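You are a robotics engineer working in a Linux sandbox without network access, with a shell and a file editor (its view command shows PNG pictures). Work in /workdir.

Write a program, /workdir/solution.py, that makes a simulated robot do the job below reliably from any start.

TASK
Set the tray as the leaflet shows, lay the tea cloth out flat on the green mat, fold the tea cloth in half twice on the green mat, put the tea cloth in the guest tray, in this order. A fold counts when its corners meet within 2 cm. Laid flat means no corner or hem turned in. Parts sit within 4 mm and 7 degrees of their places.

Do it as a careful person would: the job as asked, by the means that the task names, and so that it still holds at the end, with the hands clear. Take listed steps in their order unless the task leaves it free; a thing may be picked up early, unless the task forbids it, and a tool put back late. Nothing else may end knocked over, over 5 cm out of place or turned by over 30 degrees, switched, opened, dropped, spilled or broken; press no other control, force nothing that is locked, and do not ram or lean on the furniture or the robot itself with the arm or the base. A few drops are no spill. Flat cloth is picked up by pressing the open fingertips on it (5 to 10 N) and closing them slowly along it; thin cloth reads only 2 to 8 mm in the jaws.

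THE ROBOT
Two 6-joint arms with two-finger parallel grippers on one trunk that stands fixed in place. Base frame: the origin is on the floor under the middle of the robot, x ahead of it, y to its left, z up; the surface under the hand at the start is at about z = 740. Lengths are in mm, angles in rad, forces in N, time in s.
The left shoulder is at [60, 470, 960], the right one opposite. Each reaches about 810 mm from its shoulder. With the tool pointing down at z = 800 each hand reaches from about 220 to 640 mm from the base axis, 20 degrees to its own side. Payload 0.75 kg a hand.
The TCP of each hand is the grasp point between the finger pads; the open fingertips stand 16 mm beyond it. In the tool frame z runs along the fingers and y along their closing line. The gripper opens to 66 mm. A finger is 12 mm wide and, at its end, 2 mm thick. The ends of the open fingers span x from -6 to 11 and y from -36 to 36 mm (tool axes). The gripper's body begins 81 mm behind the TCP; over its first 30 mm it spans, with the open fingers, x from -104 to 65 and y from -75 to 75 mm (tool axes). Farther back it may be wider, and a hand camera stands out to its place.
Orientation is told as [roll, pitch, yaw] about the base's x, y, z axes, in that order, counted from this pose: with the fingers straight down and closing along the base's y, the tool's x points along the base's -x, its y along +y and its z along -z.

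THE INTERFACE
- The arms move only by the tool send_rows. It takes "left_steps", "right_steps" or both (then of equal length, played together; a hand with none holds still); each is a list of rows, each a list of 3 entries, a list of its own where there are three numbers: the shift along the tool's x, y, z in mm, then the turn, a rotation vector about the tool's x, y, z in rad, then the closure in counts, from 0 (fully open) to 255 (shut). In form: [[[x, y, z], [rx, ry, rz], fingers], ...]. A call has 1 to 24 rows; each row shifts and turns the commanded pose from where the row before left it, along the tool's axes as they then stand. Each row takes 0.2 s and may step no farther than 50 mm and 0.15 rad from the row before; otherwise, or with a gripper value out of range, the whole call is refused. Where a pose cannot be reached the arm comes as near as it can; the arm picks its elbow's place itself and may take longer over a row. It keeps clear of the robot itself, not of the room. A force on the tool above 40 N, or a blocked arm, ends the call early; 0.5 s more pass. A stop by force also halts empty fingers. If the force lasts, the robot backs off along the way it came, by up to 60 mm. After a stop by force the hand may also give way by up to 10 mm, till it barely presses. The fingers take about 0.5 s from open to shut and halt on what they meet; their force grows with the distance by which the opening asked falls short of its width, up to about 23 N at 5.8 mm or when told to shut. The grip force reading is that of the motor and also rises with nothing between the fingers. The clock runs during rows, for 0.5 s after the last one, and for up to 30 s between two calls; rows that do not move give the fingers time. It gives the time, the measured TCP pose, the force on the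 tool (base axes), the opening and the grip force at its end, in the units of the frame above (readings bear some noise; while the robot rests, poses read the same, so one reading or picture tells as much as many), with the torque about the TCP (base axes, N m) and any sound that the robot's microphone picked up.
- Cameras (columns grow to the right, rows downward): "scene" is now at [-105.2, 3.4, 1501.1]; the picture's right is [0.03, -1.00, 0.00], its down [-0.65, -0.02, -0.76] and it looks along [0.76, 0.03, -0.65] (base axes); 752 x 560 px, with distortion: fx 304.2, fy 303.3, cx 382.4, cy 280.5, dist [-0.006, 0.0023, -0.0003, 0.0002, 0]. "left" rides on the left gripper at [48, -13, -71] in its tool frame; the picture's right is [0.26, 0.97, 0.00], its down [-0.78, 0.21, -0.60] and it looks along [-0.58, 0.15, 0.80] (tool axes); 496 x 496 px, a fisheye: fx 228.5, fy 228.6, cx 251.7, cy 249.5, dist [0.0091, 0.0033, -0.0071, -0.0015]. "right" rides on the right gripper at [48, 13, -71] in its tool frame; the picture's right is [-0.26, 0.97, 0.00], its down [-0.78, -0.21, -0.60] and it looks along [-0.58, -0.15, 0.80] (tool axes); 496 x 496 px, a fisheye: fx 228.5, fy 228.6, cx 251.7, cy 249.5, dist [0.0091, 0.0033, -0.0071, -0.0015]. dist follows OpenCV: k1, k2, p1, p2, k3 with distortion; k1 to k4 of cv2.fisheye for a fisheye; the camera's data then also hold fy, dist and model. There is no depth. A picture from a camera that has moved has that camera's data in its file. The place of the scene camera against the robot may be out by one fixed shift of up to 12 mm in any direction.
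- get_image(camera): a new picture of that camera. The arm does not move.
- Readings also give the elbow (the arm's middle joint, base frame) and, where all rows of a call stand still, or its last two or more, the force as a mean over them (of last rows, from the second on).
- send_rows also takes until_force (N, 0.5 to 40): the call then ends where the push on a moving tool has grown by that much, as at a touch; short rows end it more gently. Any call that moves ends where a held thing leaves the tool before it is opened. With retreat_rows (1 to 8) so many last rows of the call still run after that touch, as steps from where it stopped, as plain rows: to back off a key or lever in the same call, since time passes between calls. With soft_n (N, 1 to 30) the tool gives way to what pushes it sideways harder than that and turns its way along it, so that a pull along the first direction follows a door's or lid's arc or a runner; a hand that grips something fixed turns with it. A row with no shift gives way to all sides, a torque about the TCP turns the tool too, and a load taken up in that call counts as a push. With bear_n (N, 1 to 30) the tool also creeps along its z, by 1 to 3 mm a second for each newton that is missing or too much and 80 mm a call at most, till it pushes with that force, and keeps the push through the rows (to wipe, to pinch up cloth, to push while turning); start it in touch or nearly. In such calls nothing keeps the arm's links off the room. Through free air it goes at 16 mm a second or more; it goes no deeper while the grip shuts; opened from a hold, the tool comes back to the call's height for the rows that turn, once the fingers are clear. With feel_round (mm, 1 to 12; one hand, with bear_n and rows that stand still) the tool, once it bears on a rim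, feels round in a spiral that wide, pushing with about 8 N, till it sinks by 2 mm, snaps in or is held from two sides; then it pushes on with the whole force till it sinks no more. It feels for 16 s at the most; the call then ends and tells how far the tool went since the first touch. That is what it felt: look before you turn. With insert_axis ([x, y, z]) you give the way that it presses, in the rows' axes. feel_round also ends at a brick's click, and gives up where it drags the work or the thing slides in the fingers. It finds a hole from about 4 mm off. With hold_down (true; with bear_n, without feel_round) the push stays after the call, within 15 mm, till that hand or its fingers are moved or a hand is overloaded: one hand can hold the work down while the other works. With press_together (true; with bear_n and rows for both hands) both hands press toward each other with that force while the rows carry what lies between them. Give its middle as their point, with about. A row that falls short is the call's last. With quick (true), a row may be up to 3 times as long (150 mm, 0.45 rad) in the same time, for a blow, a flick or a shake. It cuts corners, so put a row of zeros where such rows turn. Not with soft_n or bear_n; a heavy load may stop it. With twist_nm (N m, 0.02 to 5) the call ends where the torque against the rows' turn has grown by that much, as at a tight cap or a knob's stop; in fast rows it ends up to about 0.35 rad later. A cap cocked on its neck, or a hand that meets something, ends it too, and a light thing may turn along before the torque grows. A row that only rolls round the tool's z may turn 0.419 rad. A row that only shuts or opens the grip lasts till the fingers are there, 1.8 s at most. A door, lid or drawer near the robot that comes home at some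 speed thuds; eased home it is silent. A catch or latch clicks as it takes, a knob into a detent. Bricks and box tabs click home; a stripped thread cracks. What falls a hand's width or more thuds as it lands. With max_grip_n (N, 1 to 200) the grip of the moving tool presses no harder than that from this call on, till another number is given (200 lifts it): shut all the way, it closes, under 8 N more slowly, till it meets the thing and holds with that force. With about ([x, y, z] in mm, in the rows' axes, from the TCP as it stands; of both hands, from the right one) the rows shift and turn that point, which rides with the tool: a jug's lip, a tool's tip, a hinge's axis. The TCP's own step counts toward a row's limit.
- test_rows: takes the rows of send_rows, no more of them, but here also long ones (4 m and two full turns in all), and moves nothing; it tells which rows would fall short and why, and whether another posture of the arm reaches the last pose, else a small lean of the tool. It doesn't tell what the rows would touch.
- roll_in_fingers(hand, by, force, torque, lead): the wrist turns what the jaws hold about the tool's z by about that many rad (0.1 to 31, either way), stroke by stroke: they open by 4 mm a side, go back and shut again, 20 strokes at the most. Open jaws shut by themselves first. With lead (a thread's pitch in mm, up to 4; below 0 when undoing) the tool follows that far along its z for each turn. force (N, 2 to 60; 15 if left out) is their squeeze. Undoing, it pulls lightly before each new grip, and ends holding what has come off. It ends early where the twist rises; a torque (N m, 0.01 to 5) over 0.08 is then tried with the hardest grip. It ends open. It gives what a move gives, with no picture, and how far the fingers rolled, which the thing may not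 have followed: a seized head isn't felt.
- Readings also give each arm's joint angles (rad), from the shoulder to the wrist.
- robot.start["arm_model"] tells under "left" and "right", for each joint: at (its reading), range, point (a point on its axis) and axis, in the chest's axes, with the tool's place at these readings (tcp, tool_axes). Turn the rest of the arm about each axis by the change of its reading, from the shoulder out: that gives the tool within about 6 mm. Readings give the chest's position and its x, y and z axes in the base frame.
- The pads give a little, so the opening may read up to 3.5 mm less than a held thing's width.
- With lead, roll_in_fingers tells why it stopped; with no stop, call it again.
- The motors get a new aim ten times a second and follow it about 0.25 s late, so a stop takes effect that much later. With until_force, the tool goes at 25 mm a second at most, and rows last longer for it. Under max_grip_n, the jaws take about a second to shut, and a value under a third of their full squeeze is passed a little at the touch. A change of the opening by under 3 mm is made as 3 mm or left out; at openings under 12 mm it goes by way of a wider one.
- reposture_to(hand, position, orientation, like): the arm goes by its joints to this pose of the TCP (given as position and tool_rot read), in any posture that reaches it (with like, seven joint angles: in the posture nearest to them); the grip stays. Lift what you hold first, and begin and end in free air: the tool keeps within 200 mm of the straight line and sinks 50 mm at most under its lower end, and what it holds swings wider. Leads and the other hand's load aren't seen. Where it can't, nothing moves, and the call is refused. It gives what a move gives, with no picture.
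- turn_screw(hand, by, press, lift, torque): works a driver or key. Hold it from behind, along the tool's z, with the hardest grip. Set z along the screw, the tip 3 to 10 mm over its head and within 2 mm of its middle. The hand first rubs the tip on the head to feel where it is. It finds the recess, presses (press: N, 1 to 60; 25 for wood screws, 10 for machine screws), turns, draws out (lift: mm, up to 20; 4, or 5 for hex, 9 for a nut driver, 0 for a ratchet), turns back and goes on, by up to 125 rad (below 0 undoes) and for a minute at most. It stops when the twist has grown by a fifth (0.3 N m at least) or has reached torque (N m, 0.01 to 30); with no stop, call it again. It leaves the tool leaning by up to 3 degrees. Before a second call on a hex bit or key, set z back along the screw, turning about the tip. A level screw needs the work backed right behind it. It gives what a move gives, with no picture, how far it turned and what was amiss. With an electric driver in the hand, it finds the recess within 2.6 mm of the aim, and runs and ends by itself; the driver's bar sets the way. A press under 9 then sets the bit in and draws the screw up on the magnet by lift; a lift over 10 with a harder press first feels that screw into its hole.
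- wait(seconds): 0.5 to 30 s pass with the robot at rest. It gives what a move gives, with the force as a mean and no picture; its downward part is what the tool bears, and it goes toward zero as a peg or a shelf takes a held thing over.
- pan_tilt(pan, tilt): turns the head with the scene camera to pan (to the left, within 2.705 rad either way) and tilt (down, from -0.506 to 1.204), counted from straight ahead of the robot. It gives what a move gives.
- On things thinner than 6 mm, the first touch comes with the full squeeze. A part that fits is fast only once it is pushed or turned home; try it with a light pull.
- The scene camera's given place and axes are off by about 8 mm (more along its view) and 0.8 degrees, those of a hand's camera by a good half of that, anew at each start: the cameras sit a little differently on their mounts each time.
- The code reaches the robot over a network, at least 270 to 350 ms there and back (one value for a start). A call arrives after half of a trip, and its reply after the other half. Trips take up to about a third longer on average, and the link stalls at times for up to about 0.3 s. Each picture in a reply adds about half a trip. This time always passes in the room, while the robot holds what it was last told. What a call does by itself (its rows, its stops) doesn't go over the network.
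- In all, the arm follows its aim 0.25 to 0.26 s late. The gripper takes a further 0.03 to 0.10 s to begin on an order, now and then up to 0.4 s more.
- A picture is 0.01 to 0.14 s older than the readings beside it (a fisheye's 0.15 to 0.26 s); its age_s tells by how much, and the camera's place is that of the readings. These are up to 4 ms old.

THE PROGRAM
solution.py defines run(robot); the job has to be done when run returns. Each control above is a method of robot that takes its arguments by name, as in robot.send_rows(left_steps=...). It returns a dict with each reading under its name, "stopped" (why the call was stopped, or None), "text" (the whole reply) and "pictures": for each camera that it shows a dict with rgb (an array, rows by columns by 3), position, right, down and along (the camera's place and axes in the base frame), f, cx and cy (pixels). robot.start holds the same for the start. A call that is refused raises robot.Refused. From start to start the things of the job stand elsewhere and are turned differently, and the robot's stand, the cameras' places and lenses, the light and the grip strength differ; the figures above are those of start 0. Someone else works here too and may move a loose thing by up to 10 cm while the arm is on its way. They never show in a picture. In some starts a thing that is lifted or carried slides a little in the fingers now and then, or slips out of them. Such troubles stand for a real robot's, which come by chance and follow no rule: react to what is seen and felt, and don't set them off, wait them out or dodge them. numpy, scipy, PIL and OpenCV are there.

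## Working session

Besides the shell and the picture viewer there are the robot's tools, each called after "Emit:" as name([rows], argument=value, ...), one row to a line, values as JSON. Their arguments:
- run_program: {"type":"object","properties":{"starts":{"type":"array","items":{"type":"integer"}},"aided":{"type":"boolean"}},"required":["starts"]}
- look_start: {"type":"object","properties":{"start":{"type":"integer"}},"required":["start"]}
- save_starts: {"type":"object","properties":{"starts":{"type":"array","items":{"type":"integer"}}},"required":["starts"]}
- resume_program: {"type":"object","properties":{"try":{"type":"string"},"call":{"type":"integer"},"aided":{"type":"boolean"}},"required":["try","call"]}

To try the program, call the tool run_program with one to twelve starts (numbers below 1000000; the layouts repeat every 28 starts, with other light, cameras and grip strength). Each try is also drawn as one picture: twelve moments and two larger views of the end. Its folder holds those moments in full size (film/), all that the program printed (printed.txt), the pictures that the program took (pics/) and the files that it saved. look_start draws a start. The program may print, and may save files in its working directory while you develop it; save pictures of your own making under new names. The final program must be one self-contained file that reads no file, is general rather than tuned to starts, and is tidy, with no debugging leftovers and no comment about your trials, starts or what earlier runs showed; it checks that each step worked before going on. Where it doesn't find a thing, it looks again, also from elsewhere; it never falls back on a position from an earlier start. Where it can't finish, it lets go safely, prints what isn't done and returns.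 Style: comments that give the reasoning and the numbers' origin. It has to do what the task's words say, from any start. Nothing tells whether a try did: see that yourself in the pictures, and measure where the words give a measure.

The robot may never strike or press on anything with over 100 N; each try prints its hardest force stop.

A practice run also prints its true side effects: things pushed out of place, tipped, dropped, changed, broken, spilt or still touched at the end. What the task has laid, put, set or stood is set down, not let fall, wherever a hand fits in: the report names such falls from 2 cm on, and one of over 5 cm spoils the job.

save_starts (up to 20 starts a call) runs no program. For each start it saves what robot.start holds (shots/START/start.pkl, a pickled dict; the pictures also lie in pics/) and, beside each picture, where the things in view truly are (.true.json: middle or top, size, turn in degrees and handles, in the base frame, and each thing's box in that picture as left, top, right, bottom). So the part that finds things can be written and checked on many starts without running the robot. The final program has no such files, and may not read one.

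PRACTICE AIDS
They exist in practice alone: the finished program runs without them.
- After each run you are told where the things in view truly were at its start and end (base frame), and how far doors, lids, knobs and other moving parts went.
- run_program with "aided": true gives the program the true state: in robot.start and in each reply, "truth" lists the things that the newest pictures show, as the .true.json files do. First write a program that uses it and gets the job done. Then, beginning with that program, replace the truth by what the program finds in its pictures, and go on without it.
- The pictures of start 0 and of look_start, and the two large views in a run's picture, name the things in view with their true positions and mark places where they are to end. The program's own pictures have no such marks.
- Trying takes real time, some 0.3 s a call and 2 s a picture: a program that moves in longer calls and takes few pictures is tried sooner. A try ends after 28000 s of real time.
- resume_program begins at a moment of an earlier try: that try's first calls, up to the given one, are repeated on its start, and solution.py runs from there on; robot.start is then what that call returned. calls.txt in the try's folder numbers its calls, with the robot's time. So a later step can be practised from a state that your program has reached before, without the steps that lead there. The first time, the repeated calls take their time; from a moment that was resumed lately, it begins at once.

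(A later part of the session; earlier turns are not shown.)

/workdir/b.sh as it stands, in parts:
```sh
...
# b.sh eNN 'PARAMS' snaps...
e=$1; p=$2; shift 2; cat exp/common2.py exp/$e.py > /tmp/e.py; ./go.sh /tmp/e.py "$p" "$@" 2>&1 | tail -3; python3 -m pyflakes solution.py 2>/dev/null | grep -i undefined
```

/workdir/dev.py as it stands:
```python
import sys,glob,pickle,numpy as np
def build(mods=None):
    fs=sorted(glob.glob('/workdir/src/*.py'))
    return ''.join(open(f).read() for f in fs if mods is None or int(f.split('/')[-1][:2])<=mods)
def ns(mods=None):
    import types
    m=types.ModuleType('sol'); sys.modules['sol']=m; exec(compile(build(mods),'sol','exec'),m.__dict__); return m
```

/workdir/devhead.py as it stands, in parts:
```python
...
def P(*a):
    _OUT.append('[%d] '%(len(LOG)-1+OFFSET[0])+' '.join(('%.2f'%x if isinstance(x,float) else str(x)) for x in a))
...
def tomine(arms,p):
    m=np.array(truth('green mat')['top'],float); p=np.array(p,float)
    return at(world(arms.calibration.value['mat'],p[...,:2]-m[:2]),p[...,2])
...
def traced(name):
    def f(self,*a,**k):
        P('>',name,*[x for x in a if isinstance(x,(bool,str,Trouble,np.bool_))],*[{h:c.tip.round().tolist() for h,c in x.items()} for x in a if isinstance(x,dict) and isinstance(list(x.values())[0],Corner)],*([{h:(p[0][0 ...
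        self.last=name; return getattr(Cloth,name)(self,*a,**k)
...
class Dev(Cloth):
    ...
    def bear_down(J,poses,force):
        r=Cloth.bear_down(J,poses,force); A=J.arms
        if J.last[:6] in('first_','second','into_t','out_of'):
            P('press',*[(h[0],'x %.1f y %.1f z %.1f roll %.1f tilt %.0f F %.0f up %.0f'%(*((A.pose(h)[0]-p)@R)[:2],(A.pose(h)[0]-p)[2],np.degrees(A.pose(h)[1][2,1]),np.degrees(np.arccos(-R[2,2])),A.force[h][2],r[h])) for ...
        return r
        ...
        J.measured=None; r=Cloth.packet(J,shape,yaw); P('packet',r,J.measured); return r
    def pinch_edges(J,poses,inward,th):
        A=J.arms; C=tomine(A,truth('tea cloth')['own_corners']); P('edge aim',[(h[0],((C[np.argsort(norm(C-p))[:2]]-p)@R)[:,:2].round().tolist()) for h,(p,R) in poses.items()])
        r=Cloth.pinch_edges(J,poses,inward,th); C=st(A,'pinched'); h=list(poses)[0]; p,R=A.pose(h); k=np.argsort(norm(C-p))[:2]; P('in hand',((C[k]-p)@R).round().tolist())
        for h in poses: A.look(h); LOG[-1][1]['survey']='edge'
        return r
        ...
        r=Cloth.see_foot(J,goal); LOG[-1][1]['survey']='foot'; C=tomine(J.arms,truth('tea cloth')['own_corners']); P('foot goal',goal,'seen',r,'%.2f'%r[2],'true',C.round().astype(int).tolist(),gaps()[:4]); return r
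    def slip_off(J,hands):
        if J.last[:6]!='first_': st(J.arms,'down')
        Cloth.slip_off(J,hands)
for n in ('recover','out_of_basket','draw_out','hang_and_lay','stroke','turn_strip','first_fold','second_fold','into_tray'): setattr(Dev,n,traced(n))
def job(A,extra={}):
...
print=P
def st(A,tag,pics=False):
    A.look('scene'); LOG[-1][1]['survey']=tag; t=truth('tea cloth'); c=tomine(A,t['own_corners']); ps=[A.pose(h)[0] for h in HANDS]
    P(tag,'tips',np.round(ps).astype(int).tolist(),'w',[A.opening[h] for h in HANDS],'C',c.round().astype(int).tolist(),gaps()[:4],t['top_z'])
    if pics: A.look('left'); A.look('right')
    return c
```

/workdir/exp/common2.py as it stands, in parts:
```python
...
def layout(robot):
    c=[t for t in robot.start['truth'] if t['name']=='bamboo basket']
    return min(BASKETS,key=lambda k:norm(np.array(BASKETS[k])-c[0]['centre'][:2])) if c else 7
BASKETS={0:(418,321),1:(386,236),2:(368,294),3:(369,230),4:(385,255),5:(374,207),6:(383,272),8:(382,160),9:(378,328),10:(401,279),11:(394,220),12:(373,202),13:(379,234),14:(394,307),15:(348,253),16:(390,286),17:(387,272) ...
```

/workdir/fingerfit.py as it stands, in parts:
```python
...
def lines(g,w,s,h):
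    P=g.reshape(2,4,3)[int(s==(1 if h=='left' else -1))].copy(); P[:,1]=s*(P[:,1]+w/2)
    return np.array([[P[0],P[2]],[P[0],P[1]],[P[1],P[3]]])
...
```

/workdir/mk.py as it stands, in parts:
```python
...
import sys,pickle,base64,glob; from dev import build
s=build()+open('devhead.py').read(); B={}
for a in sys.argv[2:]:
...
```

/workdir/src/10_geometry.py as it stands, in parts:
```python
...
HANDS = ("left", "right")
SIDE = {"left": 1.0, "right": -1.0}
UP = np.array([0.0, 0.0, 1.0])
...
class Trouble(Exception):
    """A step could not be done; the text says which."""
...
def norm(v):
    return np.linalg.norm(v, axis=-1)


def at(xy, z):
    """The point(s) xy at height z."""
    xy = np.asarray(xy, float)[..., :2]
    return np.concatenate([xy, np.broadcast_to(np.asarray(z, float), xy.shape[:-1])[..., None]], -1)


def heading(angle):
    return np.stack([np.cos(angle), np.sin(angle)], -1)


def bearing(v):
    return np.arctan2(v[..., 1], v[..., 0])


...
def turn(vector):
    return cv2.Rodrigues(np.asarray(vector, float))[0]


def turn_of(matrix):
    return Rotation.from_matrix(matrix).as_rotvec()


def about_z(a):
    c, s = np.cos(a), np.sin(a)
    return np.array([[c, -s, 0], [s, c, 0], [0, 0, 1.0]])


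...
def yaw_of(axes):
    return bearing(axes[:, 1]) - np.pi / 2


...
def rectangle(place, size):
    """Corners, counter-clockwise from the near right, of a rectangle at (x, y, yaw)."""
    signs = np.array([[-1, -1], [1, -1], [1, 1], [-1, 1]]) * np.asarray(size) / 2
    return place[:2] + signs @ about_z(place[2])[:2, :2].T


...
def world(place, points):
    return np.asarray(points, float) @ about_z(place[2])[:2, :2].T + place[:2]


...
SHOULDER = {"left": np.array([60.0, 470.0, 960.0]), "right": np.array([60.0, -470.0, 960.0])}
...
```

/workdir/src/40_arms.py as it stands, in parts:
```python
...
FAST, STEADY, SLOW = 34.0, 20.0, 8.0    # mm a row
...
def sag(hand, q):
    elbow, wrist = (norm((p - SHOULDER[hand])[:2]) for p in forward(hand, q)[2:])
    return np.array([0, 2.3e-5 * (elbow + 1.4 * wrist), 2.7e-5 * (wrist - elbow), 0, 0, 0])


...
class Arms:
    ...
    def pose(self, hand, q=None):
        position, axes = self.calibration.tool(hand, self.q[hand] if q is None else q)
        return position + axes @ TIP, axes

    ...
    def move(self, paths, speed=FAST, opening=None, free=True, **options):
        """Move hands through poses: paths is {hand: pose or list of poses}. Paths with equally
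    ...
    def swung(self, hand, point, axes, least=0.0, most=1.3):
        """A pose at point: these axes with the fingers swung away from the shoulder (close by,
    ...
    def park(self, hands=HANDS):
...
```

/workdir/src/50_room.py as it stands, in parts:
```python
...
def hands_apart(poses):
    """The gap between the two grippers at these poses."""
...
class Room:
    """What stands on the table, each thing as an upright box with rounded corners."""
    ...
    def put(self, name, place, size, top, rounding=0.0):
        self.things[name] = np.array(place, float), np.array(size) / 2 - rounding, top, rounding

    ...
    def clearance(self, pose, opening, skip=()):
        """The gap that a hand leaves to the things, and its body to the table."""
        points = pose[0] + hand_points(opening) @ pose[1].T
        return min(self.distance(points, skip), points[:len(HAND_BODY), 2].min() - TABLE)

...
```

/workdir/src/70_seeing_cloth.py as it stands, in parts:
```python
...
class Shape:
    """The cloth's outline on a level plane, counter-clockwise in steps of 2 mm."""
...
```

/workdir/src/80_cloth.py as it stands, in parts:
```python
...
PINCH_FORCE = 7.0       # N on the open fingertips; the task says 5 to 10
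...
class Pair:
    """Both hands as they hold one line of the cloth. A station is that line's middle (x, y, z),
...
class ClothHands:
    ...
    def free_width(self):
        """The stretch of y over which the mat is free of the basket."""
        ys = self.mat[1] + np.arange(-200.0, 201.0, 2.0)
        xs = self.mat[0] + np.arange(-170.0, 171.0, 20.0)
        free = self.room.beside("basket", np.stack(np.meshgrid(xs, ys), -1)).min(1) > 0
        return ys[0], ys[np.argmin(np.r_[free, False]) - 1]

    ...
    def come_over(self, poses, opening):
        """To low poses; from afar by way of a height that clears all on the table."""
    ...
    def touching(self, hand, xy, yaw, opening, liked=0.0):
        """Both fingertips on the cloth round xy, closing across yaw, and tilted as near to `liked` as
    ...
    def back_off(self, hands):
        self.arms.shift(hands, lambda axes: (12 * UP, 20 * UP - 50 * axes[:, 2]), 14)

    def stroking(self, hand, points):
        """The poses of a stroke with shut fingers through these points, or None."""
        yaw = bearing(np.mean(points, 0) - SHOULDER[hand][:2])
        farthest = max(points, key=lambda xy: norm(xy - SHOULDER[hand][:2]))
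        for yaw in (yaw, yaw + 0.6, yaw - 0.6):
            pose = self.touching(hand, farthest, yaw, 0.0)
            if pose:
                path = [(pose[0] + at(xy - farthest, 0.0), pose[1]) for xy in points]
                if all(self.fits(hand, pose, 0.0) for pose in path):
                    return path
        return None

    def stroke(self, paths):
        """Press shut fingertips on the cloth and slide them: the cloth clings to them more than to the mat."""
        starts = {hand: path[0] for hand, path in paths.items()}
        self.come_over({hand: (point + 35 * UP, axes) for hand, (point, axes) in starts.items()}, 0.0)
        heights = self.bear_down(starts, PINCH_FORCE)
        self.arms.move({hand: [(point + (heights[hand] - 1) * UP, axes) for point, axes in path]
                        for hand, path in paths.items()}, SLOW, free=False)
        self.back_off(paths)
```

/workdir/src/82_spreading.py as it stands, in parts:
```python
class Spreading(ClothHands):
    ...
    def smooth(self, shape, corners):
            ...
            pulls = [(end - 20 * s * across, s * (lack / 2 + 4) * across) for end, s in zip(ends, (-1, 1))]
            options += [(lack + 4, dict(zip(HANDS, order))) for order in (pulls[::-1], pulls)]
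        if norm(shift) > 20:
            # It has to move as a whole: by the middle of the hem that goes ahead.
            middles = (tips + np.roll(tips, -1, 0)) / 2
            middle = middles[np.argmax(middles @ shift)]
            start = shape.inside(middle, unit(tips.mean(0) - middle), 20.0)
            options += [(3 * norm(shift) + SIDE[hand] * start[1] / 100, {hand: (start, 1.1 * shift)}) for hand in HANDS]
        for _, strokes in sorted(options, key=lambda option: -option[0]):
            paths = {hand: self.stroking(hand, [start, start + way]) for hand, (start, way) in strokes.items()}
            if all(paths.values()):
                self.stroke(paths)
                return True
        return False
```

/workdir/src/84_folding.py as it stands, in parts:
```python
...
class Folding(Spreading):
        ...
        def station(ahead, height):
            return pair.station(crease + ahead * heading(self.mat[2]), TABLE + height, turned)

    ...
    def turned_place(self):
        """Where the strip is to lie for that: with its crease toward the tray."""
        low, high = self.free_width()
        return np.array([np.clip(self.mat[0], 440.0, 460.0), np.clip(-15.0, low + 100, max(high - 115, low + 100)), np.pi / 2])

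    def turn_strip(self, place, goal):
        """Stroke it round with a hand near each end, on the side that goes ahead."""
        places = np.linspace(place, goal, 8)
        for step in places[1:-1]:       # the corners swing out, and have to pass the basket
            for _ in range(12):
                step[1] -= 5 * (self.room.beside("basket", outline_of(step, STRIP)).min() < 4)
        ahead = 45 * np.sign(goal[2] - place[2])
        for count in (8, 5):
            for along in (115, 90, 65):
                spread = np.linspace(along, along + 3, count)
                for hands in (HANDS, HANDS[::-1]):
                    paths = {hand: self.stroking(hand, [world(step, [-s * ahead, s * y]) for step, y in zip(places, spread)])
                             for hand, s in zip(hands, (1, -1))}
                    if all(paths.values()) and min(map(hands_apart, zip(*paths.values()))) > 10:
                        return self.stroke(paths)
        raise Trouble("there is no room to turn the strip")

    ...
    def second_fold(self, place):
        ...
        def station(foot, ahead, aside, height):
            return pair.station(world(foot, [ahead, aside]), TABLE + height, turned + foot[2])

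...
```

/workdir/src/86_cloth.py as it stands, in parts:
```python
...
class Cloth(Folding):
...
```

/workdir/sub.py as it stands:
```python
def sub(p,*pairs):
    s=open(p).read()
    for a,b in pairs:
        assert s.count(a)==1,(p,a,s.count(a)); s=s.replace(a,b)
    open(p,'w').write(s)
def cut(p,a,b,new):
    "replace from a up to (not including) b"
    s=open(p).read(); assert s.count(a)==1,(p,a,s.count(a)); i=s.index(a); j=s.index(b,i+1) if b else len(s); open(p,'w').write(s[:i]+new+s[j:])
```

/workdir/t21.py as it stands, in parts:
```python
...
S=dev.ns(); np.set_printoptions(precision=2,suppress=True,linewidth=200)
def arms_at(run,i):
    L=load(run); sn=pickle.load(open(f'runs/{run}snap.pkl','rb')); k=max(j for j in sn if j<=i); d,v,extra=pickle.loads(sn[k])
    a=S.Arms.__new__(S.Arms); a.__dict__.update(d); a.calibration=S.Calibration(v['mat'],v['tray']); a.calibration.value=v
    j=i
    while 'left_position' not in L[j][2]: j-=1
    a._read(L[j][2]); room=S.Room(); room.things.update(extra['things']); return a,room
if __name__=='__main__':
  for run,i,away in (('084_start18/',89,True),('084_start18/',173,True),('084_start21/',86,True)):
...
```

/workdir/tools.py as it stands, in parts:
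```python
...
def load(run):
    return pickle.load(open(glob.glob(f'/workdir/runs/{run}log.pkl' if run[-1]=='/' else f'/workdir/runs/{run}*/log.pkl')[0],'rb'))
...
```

```bash
cd /workdir && cat > t24.py <<'E'
from t21 import *
a,room=arms_at('085_start14/',113); J=S.Cloth(a,room)
print({k:(v[0].round(1),v[1],v[2]) for k,v in room.things.items()})
for hand in S.HANDS:
  print(hand)
  for y in range(-120,121,40):
    row=[]
    for x in range(480,661,20):
        xy=np.array([x,y],float); p=J.touching(hand,xy,S.bearing(xy-S.SHOULDER[hand][:2]),0.)
        row.append('%4.2f'%np.arccos(-p[1][2,2]) if p else ' -- ')
    print('%5d'%y,*row)
E
python3 t24.py; sed -n 1,154p src/10_geometry.py
```

```text
{'deck': (array([-130.,    0.,    0.]), array([300., 800.]), 845.0), 'tray': (array([ 459.5, -399.5,    0. ]), array([150., 103.]), 756.0), 'mug': (array([ 562.5, -449.5,    0. ]), array([0., 0.]), 860.0), 'bowl': (array([ 562.5, -349.5,    0. ]), array([0., 0.]), 780.0), 'leaflet': (array([793.7, -74.5,  -0. ]), array([ 90., 216.]), 1010.0), 'basket': (array([389.8, 309.9,   0.1]), array([69.76, 75.44]), 770.0)}
left
 -120  --   --   --   --   --   --   --   --   --   -- 
  -80 0.68  --   --   --   --   --   --   --   --   -- 
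  -40 0.44 0.52 0.64 0.76  --   --   --   --   --   -- 
    0 0.28 0.36 0.44 0.52 0.64 0.76  --   --   --   -- 
   40 0.16 0.20 0.28 0.36 0.44 0.56 0.64  --   --   -- 
   80 0.00 0.08 0.16 0.24 0.32 0.40 0.48 0.60 0.72  -- 
  120 0.00 0.00 0.04 0.12 0.20 0.28 0.36 0.44 0.56 0.68
right
 -120 0.00 0.00 0.00 0.08 0.20 0.28 0.36 0.44 0.56 0.72
  -80 0.00 0.08 0.16 0.24 0.32 0.40 0.48 0.60 0.72  -- 
  -40 0.12 0.20 0.28 0.36 0.44 0.52 0.64  --   --   -- 
    0 0.28 0.36 0.44 0.52 0.60 0.76  --   --   --   -- 
   40 0.44 0.52 0.64 0.72  --   --   --   --   --   -- 
   80 0.68 0.76  --   --   --   --   --   --   --   -- 
  120  --   --   --   --   --   --   --   --   --   -- 
import re
from contextlib import suppress

import cv2
import numpy as np
from scipy.optimize import least_squares
from scipy.spatial.transform import Rotation

HANDS = ("left", "right")
SIDE = {"left": 1.0, "right": -1.0}
UP = np.array([0.0, 0.0, 1.0])
TABLE = 740.0                       # top of the table and of the mat


class Trouble(Exception):
    """A step could not be done; the text says which."""


class Crowded(Trouble):
    def __init__(self):
        super().__init__("the hands would touch each other")


# ---------------------------------------------------------------- geometry

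def unit(v):
    v = np.asarray(v, float)
    return v / (np.linalg.norm(v, axis=-1, keepdims=True) + 1e-12)


def norm(v):
    return np.linalg.norm(v, axis=-1)


def at(xy, z):
    """The point(s) xy at height z."""
    xy = np.asarray(xy, float)[..., :2]
    return np.concatenate([xy, np.broadcast_to(np.asarray(z, float), xy.shape[:-1])[..., None]], -1)


def heading(angle):
    return np.stack([np.cos(angle), np.sin(angle)], -1)


def bearing(v):
    return np.arctan2(v[..., 1], v[..., 0])


def wrap(angle, period=2 * np.pi):
    return (angle + period / 2) % period - period / 2


def turn(vector):
    return cv2.Rodrigues(np.asarray(vector, float))[0]


def turn_of(matrix):
    return Rotation.from_matrix(matrix).as_rotvec()


def about_z(a):
    c, s = np.cos(a), np.sin(a)
    return np.array([[c, -s, 0], [s, c, 0], [0, 0, 1.0]])


def about_y(a):
    c, s = np.cos(a), np.sin(a)
    return np.array([[c, 0, s], [0, 1.0, 0], [-s, 0, c]])


def tool_axes(yaw, tilt=0.0, toward=None):
    """Tool axes: fingers down, the hand camera looking along yaw, then the fingers
    swung by tilt toward the bearing `toward` (yaw itself if left out)."""
    toward = yaw if toward is None else toward
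    swing = turn(tilt * np.array([np.sin(toward), -np.cos(toward), 0.0]))
    return swing @ about_z(yaw) @ np.diag([-1.0, 1.0, -1.0])


def yaw_of(axes):
    return bearing(axes[:, 1]) - np.pi / 2


def left_of(v):
    return np.stack([-v[..., 1], v[..., 0]], -1)


def rectangle(place, size):
    """Corners, counter-clockwise from the near right, of a rectangle at (x, y, yaw)."""
    signs = np.array([[-1, -1], [1, -1], [1, 1], [-1, 1]]) * np.asarray(size) / 2
    return place[:2] + signs @ about_z(place[2])[:2, :2].T


def local(place, points):
    """Points in the axes of a thing at (x, y, yaw)."""
    return (np.asarray(points, float)[..., :2] - place[:2]) @ about_z(place[2])[:2, :2]


def world(place, points):
    return np.asarray(points, float) @ about_z(place[2])[:2, :2].T + place[:2]


# -------------------------------------------------------------- kinematics
# Lengths are those of robot.start["arm_model"] with all joints at zero. The
# reading's third joint is fixed and left out; the left arm's roll joints count
# the other way round.

SHOULDER = {"left": np.array([60.0, 470.0, 960.0]), "right": np.array([60.0, -470.0, 960.0])}
JOINT_SIGN = {"left": np.array([-1.0, 1, 1, -1, 1, -1]), "right": np.ones(6)}
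UPPER_ARM = np.array([59.6, 0.0, 300.0])
FOREARM = 300.0
HAND = 199.7
# The joints' ranges less a margin; the elbow and the wrist also stay clear of straight.
JOINT_LOW = np.array([-2.9, -1.7, 0.47, -2.9, 0.2, -2.9])
JOINT_HIGH = np.array([2.9, 1.17, 3.0, 2.9, 2.1, 2.9])


def forward(hand, q):
    """TCP, tool axes, elbow and wrist at joint angles q."""
    upper = about_z(q[0]) @ about_y(q[1])
    fore = upper @ about_y(q[2])
    axes = fore @ about_z(q[3]) @ about_y(q[4]) @ about_z(q[5])
    elbow = SHOULDER[hand] + upper @ UPPER_ARM
    wrist = elbow + FOREARM * fore[:, 2]
    return wrist + HAND * axes[:, 2], axes, elbow, wrist


def inverse(hand, position, axes):
    """Elbow-up joint angles for a pose, or None beyond the arm's length."""
    w = position - HAND * axes[:, 2] - SHOULDER[hand]
    a, kink = norm(UPPER_ARM), np.arctan2(UPPER_ARM[0], UPPER_ARM[2])
    cosine = (w @ w - a * a - FOREARM ** 2) / (2 * a * FOREARM)
    if abs(cosine) > 1:
        return None
    bend = np.arccos(cosine)
    q0 = np.arctan2(w[1], w[0])
    q1 = (np.arctan2(norm(w[:2]), w[2]) - kink
          - np.arctan2(FOREARM * np.sin(bend), a + FOREARM * cosine))
    q2 = bend + kink
    m = (about_z(q0) @ about_y(q1 + q2)).T @ axes
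    return np.array([q0, q1, q2, np.arctan2(m[1, 2], m[0, 2]),
                     np.arccos(np.clip(m[2, 2], -1, 1)), np.arctan2(m[2, 1], -m[2, 0])])


def camera_mount(hand):
    """Nominal place and axes (right, down, along) of a hand camera in its tool frame."""
    s = SIDE[hand]
    along = unit([-0.5767, 0.1528 * s, 0.8025])
    right = np.array([0.256 * s, 0.9667, 0.0])
    right = unit(right - along * (right @ along))
    return np.array([48.0, -12.7 * s, -70.7]), np.stack([right, np.cross(along, right), along], 1)


MOUNT = {hand: camera_mount(hand) for hand in HANDS}
```

```bash
cd /workdir && cat sub.py; python3 - <<'E'
from sub import *
import re
p='src/80_cloth.py'; s=open(p).read()
old=s[s.index("            if pose:\n                path = [(pose[0] + at(xy - farthest"):s.index("        return None\n\n    def stroke(self")]
new='''            path = pose and [self.touching(hand, xy, yaw, 0.0, np.arcsin(pose[1][:2, 2] @ heading(yaw))) for xy in points]
            if path and all(path):
                return path
'''
s=s.replace(old,new); open(p,'w').write(s)
E
cat > t24.py <<'E'
from t21 import *
import time
a,room=arms_at('085_start14/',113); J=S.Cloth(a,room)
for place in (np.array([402.5,-28.4,0]),np.array([440.2,-21.8,0.9])):
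 goal=J.turned_place()
 places=np.linspace(place,goal,8)
 for ahead in (45,20):
  for along in (115,90):
   for hands in (S.HANDS,S.HANDS[::-1]):
    t=time.time()
    paths={hand:J.stroking(hand,[S.world(step,[-s*ahead,s*along]) for step in places]) for hand,s in zip(hands,(1,-1))}
    print(ahead,along,hands,{h:(p[0][0].round(),p[-1][0].round(),round(S.yaw_of(p[0][1]),2),[round(float(np.arccos(-q[1][2,2])),2) for q in p]) if p else None for h,p in paths.items()}, all(paths.values()) and [round(x) for x in map(S.hands_apart,zip(*paths.values()))],round(time.time()-t,1))
E
python3 t24.py
```

```text
def sub(p,*pairs):
    s=open(p).read()
    for a,b in pairs:
        assert s.count(a)==1,(p,a,s.count(a)); s=s.replace(a,b)
    open(p,'w').write(s)
def cut(p,a,b,new):
    "replace from a up to (not including) b"
    s=open(p).read(); assert s.count(a)==1,(p,a,s.count(a)); i=s.index(a); j=s.index(b,i+1) if b else len(s); open(p,'w').write(s[:i]+new+s[j:])
45 115 ('left', 'right') {'left': (array([360.,  83., 742.]), array([347., -64., 742.]), np.float64(-1.02), [0.16, 0.16, 0.16, 0.16, 0.16, 0.16, 0.16, 0.16]), 'right': None} False 0.0
45 115 ('right', 'left') {'right': (array([360.,  91., 742.]), array([347., -56., 742.]), np.float64(1.06), [0.28, 0.28, 0.28, 0.28, 0.28, 0.28, 0.28, 0.28]), 'left': None} False 0.0
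45 90 ('left', 'right') {'left': (array([360.,  58., 742.]), array([372., -64., 742.]), np.float64(-1.02), [0.2, 0.2, 0.2, 0.2, 0.2, 0.2, 0.2, 0.2]), 'right': (array([ 451., -116.,  743.]), array([552.,  32., 744.]), np.float64(0.75), [0.44, 0.48, 0.52, 0.56, 0.64, 0.68, 0.72, 0.72])} [30, 28, 18, 20, 19, -11, -20, -23] 0.0
45 90 ('right', 'left') {'right': (array([360.,  66., 742.]), array([372., -56., 742.]), np.float64(1.03), [0.2, 0.2, 0.2, 0.2, 0.2, 0.2, 0.2, 0.2]), 'left': None} False 0.0
20 115 ('left', 'right') {'left': (array([383.,  85., 740.]), array([346., -36., 740.]), np.float64(-0.98), [0.04, 0.04, 0.04, 0.04, 0.04, 0.04, 0.04, 0.04]), 'right': (array([ 426., -141.,  743.]), array([577.,   7., 744.]), np.float64(0.71), [0.4, 0.44, 0.48, 0.52, 0.6, 0.64, 0.68, 0.72])} [60, 43, 41, 35, 23, 31, 1, -5] 0.0
20 115 ('right', 'left') {'right': (array([385.,  90., 743.]), array([347., -31., 743.]), np.float64(1.05), [0.36, 0.36, 0.36, 0.36, 0.36, 0.36, 0.36, 0.36]), 'left': None} False 0.0
20 90 ('left', 'right') {'left': (array([384.,  59., 741.]), array([371., -37., 741.]), np.float64(-0.98), [0.08, 0.08, 0.08, 0.08, 0.08, 0.08, 0.08, 0.08]), 'right': (array([ 426., -116.,  743.]), array([553.,   7., 744.]), np.float64(0.75), [0.4, 0.44, 0.48, 0.52, 0.56, 0.6, 0.6, 0.6])} [21, 12, -2, -8, 0, -5, -29, -13] 0.0
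20 90 ('right', 'left') {'right': (array([385.,  66., 742.]), array([372., -31., 742.]), np.float64(1.02), [0.24, 0.24, 0.24, 0.24, 0.24, 0.24, 0.24, 0.24]), 'left': None} False 0.0
45 115 ('left', 'right') {'left': (array([324.,  10., 742.]), array([347., -64., 742.]), np.float64(-1.07), [0.16, 0.16, 0.16, 0.16, 0.16, 0.16, 0.16, 0.16]), 'right': None} False 0.0
45 115 ('right', 'left') {'right': (array([322.,  14., 740.]), array([345., -60., 740.]), np.float64(1.03), [0.0, 0.0, 0.0, 0.0, 0.0, 0.0, 0.0, 0.0]), 'left': None} False 0.0
45 90 ('left', 'right') {'left': (array([344.,  -5., 742.]), array([372., -64., 742.]), np.float64(-1.04), [0.2, 0.2, 0.2, 0.2, 0.2, 0.2, 0.2, 0.2]), 'right': (array([541., -40., 744.]), array([552.,  32., 744.]), np.float64(0.76), [0.64, 0.64, 0.68, 0.68, 0.72, 0.72, 0.72, 0.72])} [20, 8, -5, -15, -21, -19, -16, -23] 0.0
45 90 ('right', 'left') {'right': (array([342.,  -1., 740.]), array([370., -60., 740.]), np.float64(0.98), [0.0, 0.0, 0.0, 0.0, 0.0, 0.0, 0.0, 0.0]), 'left': (array([541., -45., 744.]), array([552.,  28., 744.]), np.float64(-0.77), [0.76, 0.76, 0.72, 0.72, 0.72, 0.68, 0.68, 0.68])} [-29, -34, -27, -13, -1, 9, 5, -7] 0.0
20 115 ('left', 'right') {'left': (array([338.,  33., 740.]), array([346., -36., 740.]), np.float64(-1.04), [0.04, 0.04, 0.04, 0.04, 0.04, 0.04, 0.04, 0.04]), 'right': (array([545., -75., 744.]), array([577.,   7., 744.]), np.float64(0.71), [0.6, 0.6, 0.64, 0.68, 0.68, 0.72, 0.72, 0.72])} [23, 23, 31, 24, 10, -4, -8, -1] 0.0
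20 115 ('right', 'left') {'right': (array([338.,  34., 740.]), array([345., -35., 740.]), np.float64(1.04), [0.0, 0.0, 0.0, 0.0, 0.0, 0.0, 0.0, 0.0]), 'left': None} False 0.0
20 90 ('left', 'right') {'left': (array([359.,  16., 741.]), array([371., -37., 741.]), np.float64(-1.01), [0.08, 0.08, 0.08, 0.08, 0.08, 0.08, 0.08, 0.08]), 'right': (array([526., -60., 744.]), array([553.,   7., 744.]), np.float64(0.74), [0.6, 0.6, 0.6, 0.6, 0.6, 0.6, 0.6, 0.6])} [-1, 6, -3, -13, -21, -24, -17, -11] 0.0
20 90 ('right', 'left') {'right': (array([357.,  18., 740.]), array([370., -35., 740.]), np.float64(0.99), [0.0, 0.0, 0.0, 0.0, 0.0, 0.0, 0.0, 0.0]), 'left': None} False 0.0
```

```bash
cd /workdir && python3 - <<'E'
from sub import *
cut('src/80_cloth.py','    def stroking(self, hand, points):',None,'''    def stroking(self, hand, points):
        """The ways to hold a hand with shut fingers on its way through these points, the plainest first."""
        outward = bearing(np.mean(points, 0) - SHOULDER[hand][:2])
        farthest = max(points, key=lambda xy: norm(xy - SHOULDER[hand][:2]))
        for twist, tilt in ((0.0, 0.0), (0.0, 0.5), (0.6, 0.3), (-0.6, 0.3), (1.2, 0.2), (-1.2, 0.2)):
            pose = self.touching(hand, farthest, outward + twist, 0.0, tilt)
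            tilt = pose and np.arcsin(pose[1][:2, 2] @ heading(outward + twist))
            path = pose and [self.touching(hand, xy, outward + twist, 0.0, tilt) for xy in points]
            if path and all(path):
                yield path

    def stroke(self, lines):
        """Press shut fingertips on the cloth and slide them through lines[hand]: the cloth clings
        to them more than to the mat. Returns whether there was room for that."""
        choices = product(*(self.stroking(hand, points) for hand, points in lines.items()))
        paths = next((dict(zip(lines, paths)) for paths in choices
                      if len(paths) == 1 or min(map(hands_apart, zip(*paths))) > 8), None)
        if paths is None:
            return False
        starts = {hand: path[0] for hand, path in paths.items()}
        self.come_over({hand: (point + 35 * UP, axes) for hand, (point, axes) in starts.items()}, 0.0)
        heights = self.bear_down(starts, PINCH_FORCE)
        self.arms.move({hand: [(point + (heights[hand] - 1) * UP, axes) for point, axes in path]
                        for hand, path in paths.items()}, SLOW, free=False)
        self.back_off(paths)
        return True
''')
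sub('src/10_geometry.py',("from contextlib import suppress\n","from contextlib import suppress\nfrom itertools import product\n"))
cut('src/82_spreading.py','        for _, strokes in sorted(options, key=lambda option: -option[0]):\n            paths',None,'''        return any(self.stroke({hand: [start, start + way] for hand, (start, way) in strokes.items()})
                   for _, strokes in sorted(options, key=lambda option: -option[0]))
''')
cut('src/84_folding.py',"        ahead = 45 * np.sign","    def pinch_edges",'''        way = np.sign(goal[2] - place[2])
        for count, along, ahead, hands in product((8, 5), (118, 95, 70), (40, 20), (HANDS, HANDS[::-1])):
            # The fingers part a little on the way, to keep the strip taut.
            spread = np.linspace(along, along + 3, count)
            if self.stroke({hand: [world(step, [-s * way * ahead, s * y]) for step, y in zip(places, spread)]
                            for hand, s in zip(hands, (1, -1))}):
                return
        raise Trouble("there is no room to turn the strip")

''')
sub('devhead.py',(""",*([{h:(p[0][0][:2].round().tolist(),(p[-1][0]-p[0][0])[:2].round().tolist()) for h,p in a[0].items()}] if name=='stroke' else []))""",")"),
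 ("'hang_and_lay','stroke',","'hang_and_lay',"),
 ("    def slip_off(J,hands):","""    def stroke(J,lines):
        last=J.last; J.last='stroke'; r=Cloth.stroke(J,lines)
        if r: P('> stroke',{h:(np.round(p[0]).tolist(),np.round(p[-1]-p[0]).tolist()) for h,p in lines.items()})
        return r
    def slip_off(J,hands):"""))
E
cat > dry.py <<'E'
"dry run: fake robot that goes where it is told"
from t21 import *
import time
BASKETS=eval(open('exp/common2.py').read().split('BASKETS=')[1])
import json
def layout(n):
    f=glob.glob(f'shots/{n}/**/*scene.true.json',recursive=True)[0]; T=json.load(open(f)); T=T if isinstance(T,list) else T.get('things',T)
    return {t['name']:t for t in T}
def make(n,base=('085_start14/',113)):
    a,room=arms_at(*base); T=layout(n); m=np.array(T['green mat']['top'][:2],float)
    a.calibration.value=dict(a.calibration.value); a.calibration.value['mat']=np.r_[m,0.]; tr=np.r_[m+[-5,-330],0.]; a.calibration.value['tray']=tr
    room=S.Room(); room.put('tray',tr,S.TRAY_SIZE,S.TRAY_TOP)
    room.put('mug',np.r_[S.world(tr,[103,-50]),0],(60,60),860.,30.); room.put('bowl',np.r_[S.world(tr,[103,50]),0],(60,60),780.,30.)
    room.put('leaflet',(690+90,m[1],0),(180,432),1010.)
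    if 'bamboo basket' in T:
        b=T['bamboo basket']; room.put('basket',np.r_[b['centre'][:2] if 'centre' in b else b['middle'][:2],np.radians(b.get('turn_deg',b.get('turn',-90))+90)],(185,205),770.,25.)
    a.calls=0
    def send(aims,**o):
        a.calls+=1
        for h,s in aims.items():
            a.aim[h],a.closure[h]=s[-1]; q=a.aim[h]; a.q[h]=q+S.sag(h,q); a.opening[h]=3.3 if a.closure[h]==255 else 66*(1-a.closure[h]/255); a.force[h]=np.array([0,0,8.])
        return False
    a._send=send
    return S.Cloth(a,room)
class Fake(S.Shape):
    def _judge(s,c): c.striped=0
def fake(place,size): return Fake(None,np.linspace(S.rectangle(place,size),np.roll(S.rectangle(place,size),-1,0),80,endpoint=False).transpose(1,0,2).reshape(-1,2),742.)
if __name__=='__main__':
  for n in range(28):
    J=make(n); a=J.arms; low,high=J.free_width(); o=[]
    place=np.array([max(335.,J.mat[0]-165)+68,np.clip(45.0,*sorted([min(low+162,(low+high)/2),max(high-162,(low+high)/2)])),0.]); goal=J.turned_place()
    try:
        a.park(); c=a.calls; J.turn_strip(place,goal); o.append(('turn',np.round([a.pose(h)[0][:2] for h in S.HANDS]).tolist())); a.park()
        a.look=lambda cam:None; S.Shape.seen=classmethod(lambda *x,**k:fake(goal,S.STRIP)); J.see_foot=lambda g:g
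        J.second_fold(goal); o.append('fold2'); a.park()
    except S.Trouble as t:
        import traceback; o.append((str(t),[f.name+':%d'%f.lineno for f in traceback.extract_tb(t.__traceback__)[1:]]))
    print(n,J.mat[:2],(low,high),place,goal,o)
E
python3 - <<'E'
import glob,json
f=glob.glob('/workdir/shots/2/**/*scene.true.json',recursive=True)[0]; print(open(f).read()[:1500])
E
python3 dry.py
```

```text
{"time_s": 0.0, "things": [{"name": "drip bowl", "centre": [573.0, 312.0, 755.0], "size": [56.0, 55.0, 30.0], "yaw": -35.0, "tilt": 0, "foot_top_z": [740.0, 770.0], "box": [295, 221, 314, 238]}, {"name": "tea mug", "centre": [638.0, 443.0, 777.0], "size": [56.0, 56.0, 74.0], "yaw": 71.0, "tilt": 0, "foot_top_z": [740.0, 814.0], "box": [256, 200, 280, 223]}, {"name": "tea infuser", "centre": [712.0, 342.0, 764.0], "size": [56.0, 56.0, 49.0], "yaw": 13.0, "tilt": 0, "foot_top_z": [740.0, 789.0], "box": [295, 188, 312, 209]}, {"name": "mug lid", "centre": [548.0, 469.0, 754.0], "size": [56.0, 56.0, 28.0], "yaw": -72.0, "tilt": 0, "foot_top_z": [740.0, 768.0], "box": [245, 229, 264, 242]}, {"name": "tea cloth", "centre": [367.0, 293.0, 760.0], "corners": [[288.0, 376.0, 763.0], [302.0, 200.0, 749.0], [451.0, 212.0, 745.0], [442.0, 386.0, 745.0]], "top_z": 791.0, "own_corners": [[287.0, 369.0, 750.0], [302.0, 200.0, 749.0], [437.0, 209.0, 745.0], [442.0, 386.0, 745.0]], "lies_open": 0.32, "box": [256, 259, 330, 309]}, {"name": "green mat", "top": [415.0, 80.0, 740.0], "size": [400.0, 380.0], "yaw": -90.0}, {"name": "tray", "top": [363.0, -250.0, 746.0], "size": [190.0, 190.0], "yaw": -90.0}, {"name": "bamboo basket", "centre": [368.0, 294.0, 755.0], "size": [200.0, 180.0, 30.0], "yaw": -87.0, "tilt": 0, "foot_top_z": [740.0, 770.0], "box": [252, 256, 333, 312]}, {"name":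 "guest tray", "centre": [410.0, -250.0, 748.0], "size": [300.0, 206.0, 16.0], "yaw": -180.0, "tilt": 0, "foot_t
0 [465.  30.] (np.float64(-170.0), np.float64(218.0)) [403.  45.   0.] [460.   -15.     1.57] [('turn', [[347.0, -18.0], [538.0, -13.0]]), ("the hands can't reach where the cloth has to go", ['second_fold:2217', 'go:1586'])]
1 [465. -70.] (np.float64(-270.0), np.float64(130.0)) [403. -32.   0.] [460.   -15.     1.57] [('turn', [[316.0, 13.0], [544.0, -78.0]]), ("the hands can't reach where the cloth has to go", ['second_fold:2217', 'go:1586'])]
2 [415.  80.] (np.float64(-120.0), np.float64(190.0)) [403.  35.   0.] [440.   -15.     1.57] [('turn', [[305.0, -37.0], [536.0, 6.0]]), ("the hands can't reach where the cloth has to go", ['second_fold:2217', 'go:1586'])]
3 [465. -70.] (np.float64(-270.0), np.float64(126.0)) [403. -36.   0.] [460.   -15.     1.57] [('turn', [[316.0, 12.0], [544.0, -80.0]]), ("the hands can't reach where the cloth has to go", ['second_fold:2217', 'go:1586'])]
4 [465. -70.] (np.float64(-270.0), np.float64(130.0)) [403. -32.   0.] [460.   -15.     1.57] [('turn', [[316.0, 18.0], [544.0, -73.0]]), ("the hands can't reach where the cloth has to go", ['second_fold:2217', 'go:1586'])]
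5 [465. -70.] (np.float64(-270.0), np.float64(104.0)) [403. -58.   0.] [460.   -15.     1.57] [('turn', [[369.0, -37.0], [525.0, -23.0]]), ("the hands can't reach where the cloth has to go", ['second_fold:2217', 'go:1586'])]
6 [465.  30.] (np.float64(-170.0), np.float64(168.0)) [403.   6.   0.] [460.   -15.     1.57] [('turn', [[372.0, -18.0], [526.0, -25.0]]), ("the hands can't reach where the cloth has to go", ['second_fold:2217', 'go:1586'])]
7 [515. -70.] (np.float64(-270.0), np.float64(130.0)) [418. -32.   0.] [460.   -15.     1.57] [('turn', [[323.0, 18.0], [549.0, -74.0]]), ("the hands can't reach where the cloth has to go", ['second_fold:2217', 'go:1586'])]
8 [465. -70.] (np.float64(-270.0), np.float64(56.0)) [ 403. -106.    0.] [460.   -59.     1.57] [('turn', [[334.0, -87.0], [557.0, -32.0]]), ("the hands can't reach where the cloth has to go", ['second_fold:2217', 'go:1586'])]
9 [465.  30.] (np.float64(-170.0), np.float64(224.0)) [403.  45.   0.] [460.   -15.     1.57] [('turn', [[347.0, -18.0], [538.0, -13.0]]), ("the hands can't reach where the cloth has to go", ['second_fold:2217', 'go:1586'])]
10 [465.  30.] (np.float64(-170.0), np.float64(176.0)) [403.  14.   0.] [460.   -15.     1.57] [('turn', [[372.0, -18.0], [526.0, -25.0]]), ("the hands can't reach where the cloth has to go", ['second_fold:2217', 'go:1586'])]
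11 [465. -70.] (np.float64(-270.0), np.float64(116.0)) [403. -46.   0.] [460.   -15.     1.57] [('turn', [[367.0, -38.0], [525.0, -23.0]]), ("the hands can't reach where the cloth has to go", ['second_fold:2217', 'go:1586'])]
12 [465. -70.] (np.float64(-270.0), np.float64(98.0)) [403. -64.   0.] [460.   -17.     1.57] [('turn', [[325.0, -20.0], [554.0, -14.0]]), ("the hands can't reach where the cloth has to go", ['second_fold:2217', 'go:1586'])]
13 [465. -70.] (np.float64(-270.0), np.float64(130.0)) [403. -32.   0.] [460.   -15.     1.57] [('turn', [[316.0, 13.0], [544.0, -78.0]]), ("the hands can't reach where the cloth has to go", ['second_fold:2217', 'go:1586'])]
14 [465. -70.] (np.float64(-270.0), np.float64(130.0)) [403. -32.   0.] [460.   -15.     1.57] [('turn', [[316.0, 18.0], [544.0, -73.0]]), ("the hands can't reach where the cloth has to go", ['second_fold:2217', 'go:1586'])]
15 [ 415. -120.] (np.float64(-320.0), np.float64(80.0)) [403. -82.   0.] [440.   -35.     1.57] [('turn', [[316.0, -71.0], [538.0, -10.0]]), ("the hands can't reach where the cloth has to go", ['second_fold:2217', 'go:1586'])]
16 [465.  30.] (np.float64(-170.0), np.float64(182.0)) [403.  20.   0.] [460.   -15.     1.57] [('turn', [[347.0, -18.0], [538.0, -13.0]]), ("the hands can't reach where the cloth has to go", ['second_fold:2217', 'go:1586'])]
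17 [465. -20.] (np.float64(-220.0), np.float64(168.0)) [403.   6.   0.] [460.   -15.     1.57] [('turn', [[372.0, -18.0], [526.0, -25.0]]), ("the hands can't reach where the cloth has to go", ['second_fold:2217', 'go:1586'])]
18 [465.  30.] (np.float64(-170.0), np.float64(230.0)) [403.  45.   0.] [460.   -15.     1.57] [('turn', [[347.0, -18.0], [538.0, -13.0]]), ("the hands can't reach where the cloth has to go", ['second_fold:2217', 'go:1586'])]
19 [465. -70.] (np.float64(-270.0), np.float64(82.0)) [403. -80.   0.] [460.   -33.     1.57] [('turn', [[325.0, -35.0], [556.0, -28.0]]), ("the hands can't reach where the cloth has to go", ['second_fold:2217', 'go:1586'])]
20 [465. -70.] (np.float64(-270.0), np.float64(130.0)) [403. -32.   0.] [460.   -15.     1.57] [('turn', [[316.0, 18.0], [544.0, -73.0]]), ("the hands can't reach where the cloth has to go", ['second_fold:2217', 'go:1586'])]
21 [465. -70.] (np.float64(-270.0), np.float64(130.0)) [403. -32.   0.] [460.   -15.     1.57] [('turn', [[316.0, 13.0], [544.0, -78.0]]), ("the hands can't reach where the cloth has to go", ['second_fold:2217', 'go:1586'])]
22 [465.  30.] (np.float64(-170.0), np.float64(230.0)) [403.  45.   0.] [460.   -15.     1.57] [('turn', [[347.0, -18.0], [538.0, -13.0]]), ("the hands can't reach where the cloth has to go", ['second_fold:2217', 'go:1586'])]
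23 [ 415. -170.] (np.float64(-370.0), np.float64(-24.0)) [ 403. -186.    0.] [ 440.   -139.      1.57] [('turn', [[307.0, -151.0], [552.0, -101.0]]), ("the right hand can't reach [ 325. -191.  742.]", ['second_fold:2200', 'pick_end:2192', 'pinch_edges:2166', 'move:649', '_track:621'])]
24 [465. -70.] (np.float64(-270.0), np.float64(68.0)) [403. -94.   0.] [460.   -47.     1.57] [('the hands would touch each other', ['turn_strip:2150', 'stroke:1779', 'back_off:1753', 'shift:764', 'move:671'])]
25 [ 415. -120.] (np.float64(-320.0), np.float64(54.0)) [ 403. -108.    0.] [440.   -61.     1.57] [('turn', [[313.0, -92.0], [542.0, -32.0]]), ("the hands can't reach where the cloth has to go", ['second_fold:2217', 'go:1586'])]
26 [465. -70.] (np.float64(-270.0), np.float64(130.0)) [403. -32.   0.] [460.   -15.     1.57] [('turn', [[316.0, 13.0], [544.0, -78.0]]), ("the hands can't reach where the cloth has to go", ['second_fold:2217', 'go:1586'])]
27 [465. -70.] (np.float64(-270.0), np.float64(118.0)) [403. -44.   0.] [460.   -15.     1.57] [('turn', [[365.0, -38.0], [525.0, -23.0]]), ("the hands can't reach where the cloth has to go", ['second_fold:2217', 'go:1586'])]
```

```bash
cd /workdir && python3 - <<'E'
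import dev
src=dev.build().split('\n')
for i in (2217,2166): print(i,src[i-1])
E
cat >> dry.py <<'E'
E
cat > t25.py <<'E'
from dry import *
def go(self,stations,speed,leans=0.0,**o):
    a=self.arms
    for k,((x,y,z,angle,span),lean) in enumerate(zip(stations,np.broadcast_to(leans,len(stations)))):
        swing=S.turn(-lean*S.at(S.heading(angle),0.))@S.about_z(angle-self.start[3])
        poses=[a.swung(h,S.at([x,y]+S.SIDE[h]*span/2*S.heading(angle),z),swing@self.axes[h]) for h in S.HANDS]
        if not all(poses): print('  unreachable',k,stations[k],[bool(p) for p in poses]); continue
        print('  ',k,np.round(stations[k][:3]),'apart %.0f'%S.hands_apart(poses),'clear',[round(self.room.clearance(p,0.)) for p in poses],'swung',[round(float(S.norm(S.turn_of(p[1]@(swing@self.axes[h]).T))),2) for h,p in zip(S.HANDS,poses)],[p[1][:,2].round(2) for p in poses])
    print(); old(self,stations,speed,leans,**o)
old=S.Pair.go; S.Pair.go=go
J=make(14); a=J.arms; goal=J.turned_place(); a.park()
a.look=lambda cam:None; S.Shape.seen=classmethod(lambda *x,**k:fake(goal,S.STRIP)); J.see_foot=lambda g:g
J.second_fold(goal)
E
python3 t25.py
```

```text
2217         pair.go([station(foot, END_TAB + (HALF - 10 - END_TAB) * (1 - np.sin(share * np.pi / 2)), 0, 12 + 110 * np.cos(share * np.pi / 2))
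2166         arms.move({hand: rolled(pose, 14.0, heights[hand]) for hand, pose in poses.items()}, 2.8, (EDGE_GRIP, 14.0), free=False)
   0 [375. -16. 873.] apart 19 clear [128, 128] swung [0.0, 0.0] [array([ 0.  , -0.31, -0.95]), array([ 0.  ,  0.69, -0.72])]
   1 [ 350.  -16. 1044.] apart 19 clear [197, 196] swung [0.0, 0.0] [array([ 0.  , -0.31, -0.95]), array([ 0.  ,  0.69, -0.72])]
   2 [ 270.  -70. 1019.] apart 19 clear [172, 171] swung [0.0, 0.0] [array([ 0.  , -0.31, -0.95]), array([ 0.  ,  0.69, -0.72])]

   0 [292. -54. 993.] apart 19 clear [146, 145] swung [0.0, 0.0] [array([ 0.  , -0.31, -0.95]), array([ 0.  ,  0.69, -0.72])]
   1 [340. -15. 979.] apart 19 clear [155, 143] swung [0.0, 0.0] [array([ 0.  , -0.31, -0.95]), array([ 0.  ,  0.69, -0.72])]
   2 [405. -10. 952.] apart 19 clear [175, 158] swung [0.0, 0.0] [array([ 0.  , -0.31, -0.95]), array([ 0.  ,  0.69, -0.72])]
   3 [455. -15. 919.] apart 19 clear [154, 158] swung [0.0, 0.0] [array([ 0.  , -0.31, -0.95]), array([ 0.  ,  0.69, -0.72])]
   4 [505. -15. 870.] apart 19 clear [108, 108] swung [0.0, 0.0] [array([ 0.  , -0.31, -0.95]), array([ 0.  ,  0.69, -0.72])]

   0 [490. -15. 862.] apart 19 clear [123, 123] swung [0.0, 0.0] [array([ 0.  , -0.31, -0.95]), array([ 0.  ,  0.69, -0.72])]
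   1 [447. -15. 855.] apart 19 clear [129, 120] swung [0.0, 0.0] [array([ 0.15, -0.31, -0.94]), array([ 0.12,  0.69, -0.72])]
   2 [410. -15. 837.] apart 19 clear [104, 96] swung [0.0, 0.0] [array([ 0.3 , -0.31, -0.9 ]), array([ 0.23,  0.69, -0.69])]
   3 [388. -15. 817.] apart 37 clear [79, 56] swung [0.0, 0.18] [array([ 0.4 , -0.31, -0.86]), array([ 0.37,  0.77, -0.52])]
   4 [371. -15. 789.] apart 19 clear [64, 42] swung [0.0, 0.0] [array([ 0.51, -0.31, -0.8 ]), array([ 0.39,  0.69, -0.61])]
   5 [366. -15. 771.] apart -19 clear [39, 67] swung [0.0, 0.51] [array([ 0.57, -0.31, -0.76]), array([ 0.21,  0.38, -0.9 ])]
   6 [364. -15. 752.] apart -14 clear [11, 54] swung [0.0, 0.6] [array([ 0.63, -0.31, -0.71]), array([ 0.21,  0.33, -0.92])]
Traceback (most recent call last):
  File "/workdir/t25.py", line 13, in <module>
    J.second_fold(goal)
    ~~~~~~~~~~~~~^^^^^^
  File "sol", line 2217, in second_fold
  File "/workdir/t25.py", line 9, in go
    print(); old(self,stations,speed,leans,**o)
             ~~~^^^^^^^^^^^^^^^^^^^^^^^^^^^^^^^
  File "sol", line 1586, in go
sol.Trouble: the hands can't reach where the cloth has to go
```

```bash
cd /workdir && cat > t25.py <<'E'
from dry import *
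from itertools import product
def test(J,flips,tilts,y,foot,lean=S.LOWEST_LEAN,x0=None):
    a=J.arms; goal=J.turned_place(); inward=np.array([1.,0]); poses={}
    for h,f,t in zip(S.HANDS,flips,tilts):
        e=S.world(goal,[S.SIDE[h]*55,150]); p=J.touching(h,e+16.5*inward,np.pi/2+np.pi*((h=='left')^f),49.,t)
        if not p or abs(np.arcsin(p[1][:2,2]@S.heading(S.yaw_of(p[1])))-t)>.03: return None
        poses[h]=p
    gap=S.hands_apart(list(poses.values()))
    if gap<3: return None
    pair=S.Pair(a,J.room,poses); g=np.array([foot,goal[1],0.]); st=lambda ah,asd,h:pair.station(S.world(g,[ah,asd]),740+h)
    shares=np.array([0.0,0.22,0.44,0.6,0.78,0.89,1.0])
    stations=[pair.start+[30,0,130,0,0],st(0,0,304),st(-80,-55,279),st(-58,-38,253),st(-10,0,239),st(55,5,212),st(105,0,179),st(155,0,130)]+[st(14+126*(1-np.sin(s*np.pi/2)),0,12+110*np.cos(s*np.pi/2)) for s in shares]
    leans=np.r_[np.zeros(8),lean*shares]; worst=0; g2=99; cl=99
    for (x,y,z,angle,span),l in zip(stations,leans):
        swing=S.turn(-l*S.at(S.heading(angle),0.))@S.about_z(angle-pair.start[3])
        ps=[a.swung(h,S.at([x,y]+S.SIDE[h]*span/2*S.heading(angle),z),swing@pair.axes[h]) for h in S.HANDS]
        if not all(ps): return None
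        worst=max(worst,*[S.norm(S.turn_of(p[1]@(swing@pair.axes[h]).T)) for h,p in zip(S.HANDS,ps)]); g2=min(g2,S.hands_apart(ps)); cl=min(cl,*[J.room.clearance(p,0.) for p in ps])
    return round(gap),round(g2),round(cl),round(worst,2)
if __name__=='__main__':
  Js=[make(n) for n in (14,25,23)]
  for flips in product((0,1),(0,1)):
    for tilts in product(*[(-.32,-.24,-.12,0,.2,.32,.44,.56,.68,.8)]*2):
        r=[test(J,flips,tilts,0,350.) for J in Js]
        if r[0] and r[0][1]>0 and r[0][3]<.2: print(flips,tilts,r)
E
python3 t25.py
```

```text
(0, 1) (0.32, -0.32) [(4, 1, 8, np.float64(0.03)), (4, 1, -1, np.float64(0.15)), (4, -2, -1, np.float64(0.42))]
(0, 1) (0.44, -0.32) [(24, 8, 7, np.float64(0.12)), (24, 20, -8, np.float64(0.09)), (24, 15, -8, np.float64(0.33))]
(0, 1) (0.44, -0.24) [(17, 2, 7, np.float64(0.12)), (17, 11, -8, np.float64(0.06)), (17, 12, -8, np.float64(0.33))]
(0, 1) (0.44, -0.12) [(15, 1, 7, np.float64(0.12)), (15, 7, -8, np.float64(0.09)), (15, 11, -8, np.float64(0.33))]
(0, 1) (0.56, -0.32) [(44, 24, 1, np.float64(0.12)), None, None]
(0, 1) (0.56, -0.24) [(35, 16, 1, np.float64(0.12)), None, None]
(0, 1) (0.56, -0.12) [(29, 10, 1, np.float64(0.12)), None, None]
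(1, 0) (-0.32, 0.32) [(4, 1, 8, np.float64(0.03)), (4, -1, -5, np.float64(0.12)), (4, -7, -5, np.float64(0.39))]
(1, 0) (-0.32, 0.44) [(24, 9, 7, np.float64(0.12)), (24, 5, -6, np.float64(0.12)), (24, -4, -5, np.float64(0.42))]
(1, 0) (-0.24, 0.44) [(17, 5, 7, np.float64(0.12)), (17, 2, 0, np.float64(0.18)), (17, -1, 0, np.float64(0.45))]
(1, 1) (-0.32, -0.32) [(26, 22, 8, np.float64(0.03)), (26, 22, -5, np.float64(0.12)), (26, 17, -5, np.float64(0.39))]
(1, 1) (-0.32, -0.24) [(20, 14, 8, np.float64(0.06)), (20, 16, -5, np.float64(0.12)), (20, 14, -5, np.float64(0.39))]
(1, 1) (-0.32, -0.12) [(12, 4, 8, np.float64(0.09)), (12, 4, -6, np.float64(0.12)), (12, 8, -6, np.float64(0.39))]
(1, 1) (-0.24, -0.32) [(20, 14, 8, np.float64(0.06)), (20, 14, 0, np.float64(0.18)), (20, 10, 1, np.float64(0.45))]
(1, 1) (-0.24, -0.24) [(12, 4, 12, np.float64(0.06)), (12, 6, 0, np.float64(0.18)), (12, 7, 1, np.float64(0.45))]
(1, 1) (-0.12, -0.32) [(12, 3, 8, np.float64(0.12)), (12, 3, 8, np.float64(0.27)), None]
```

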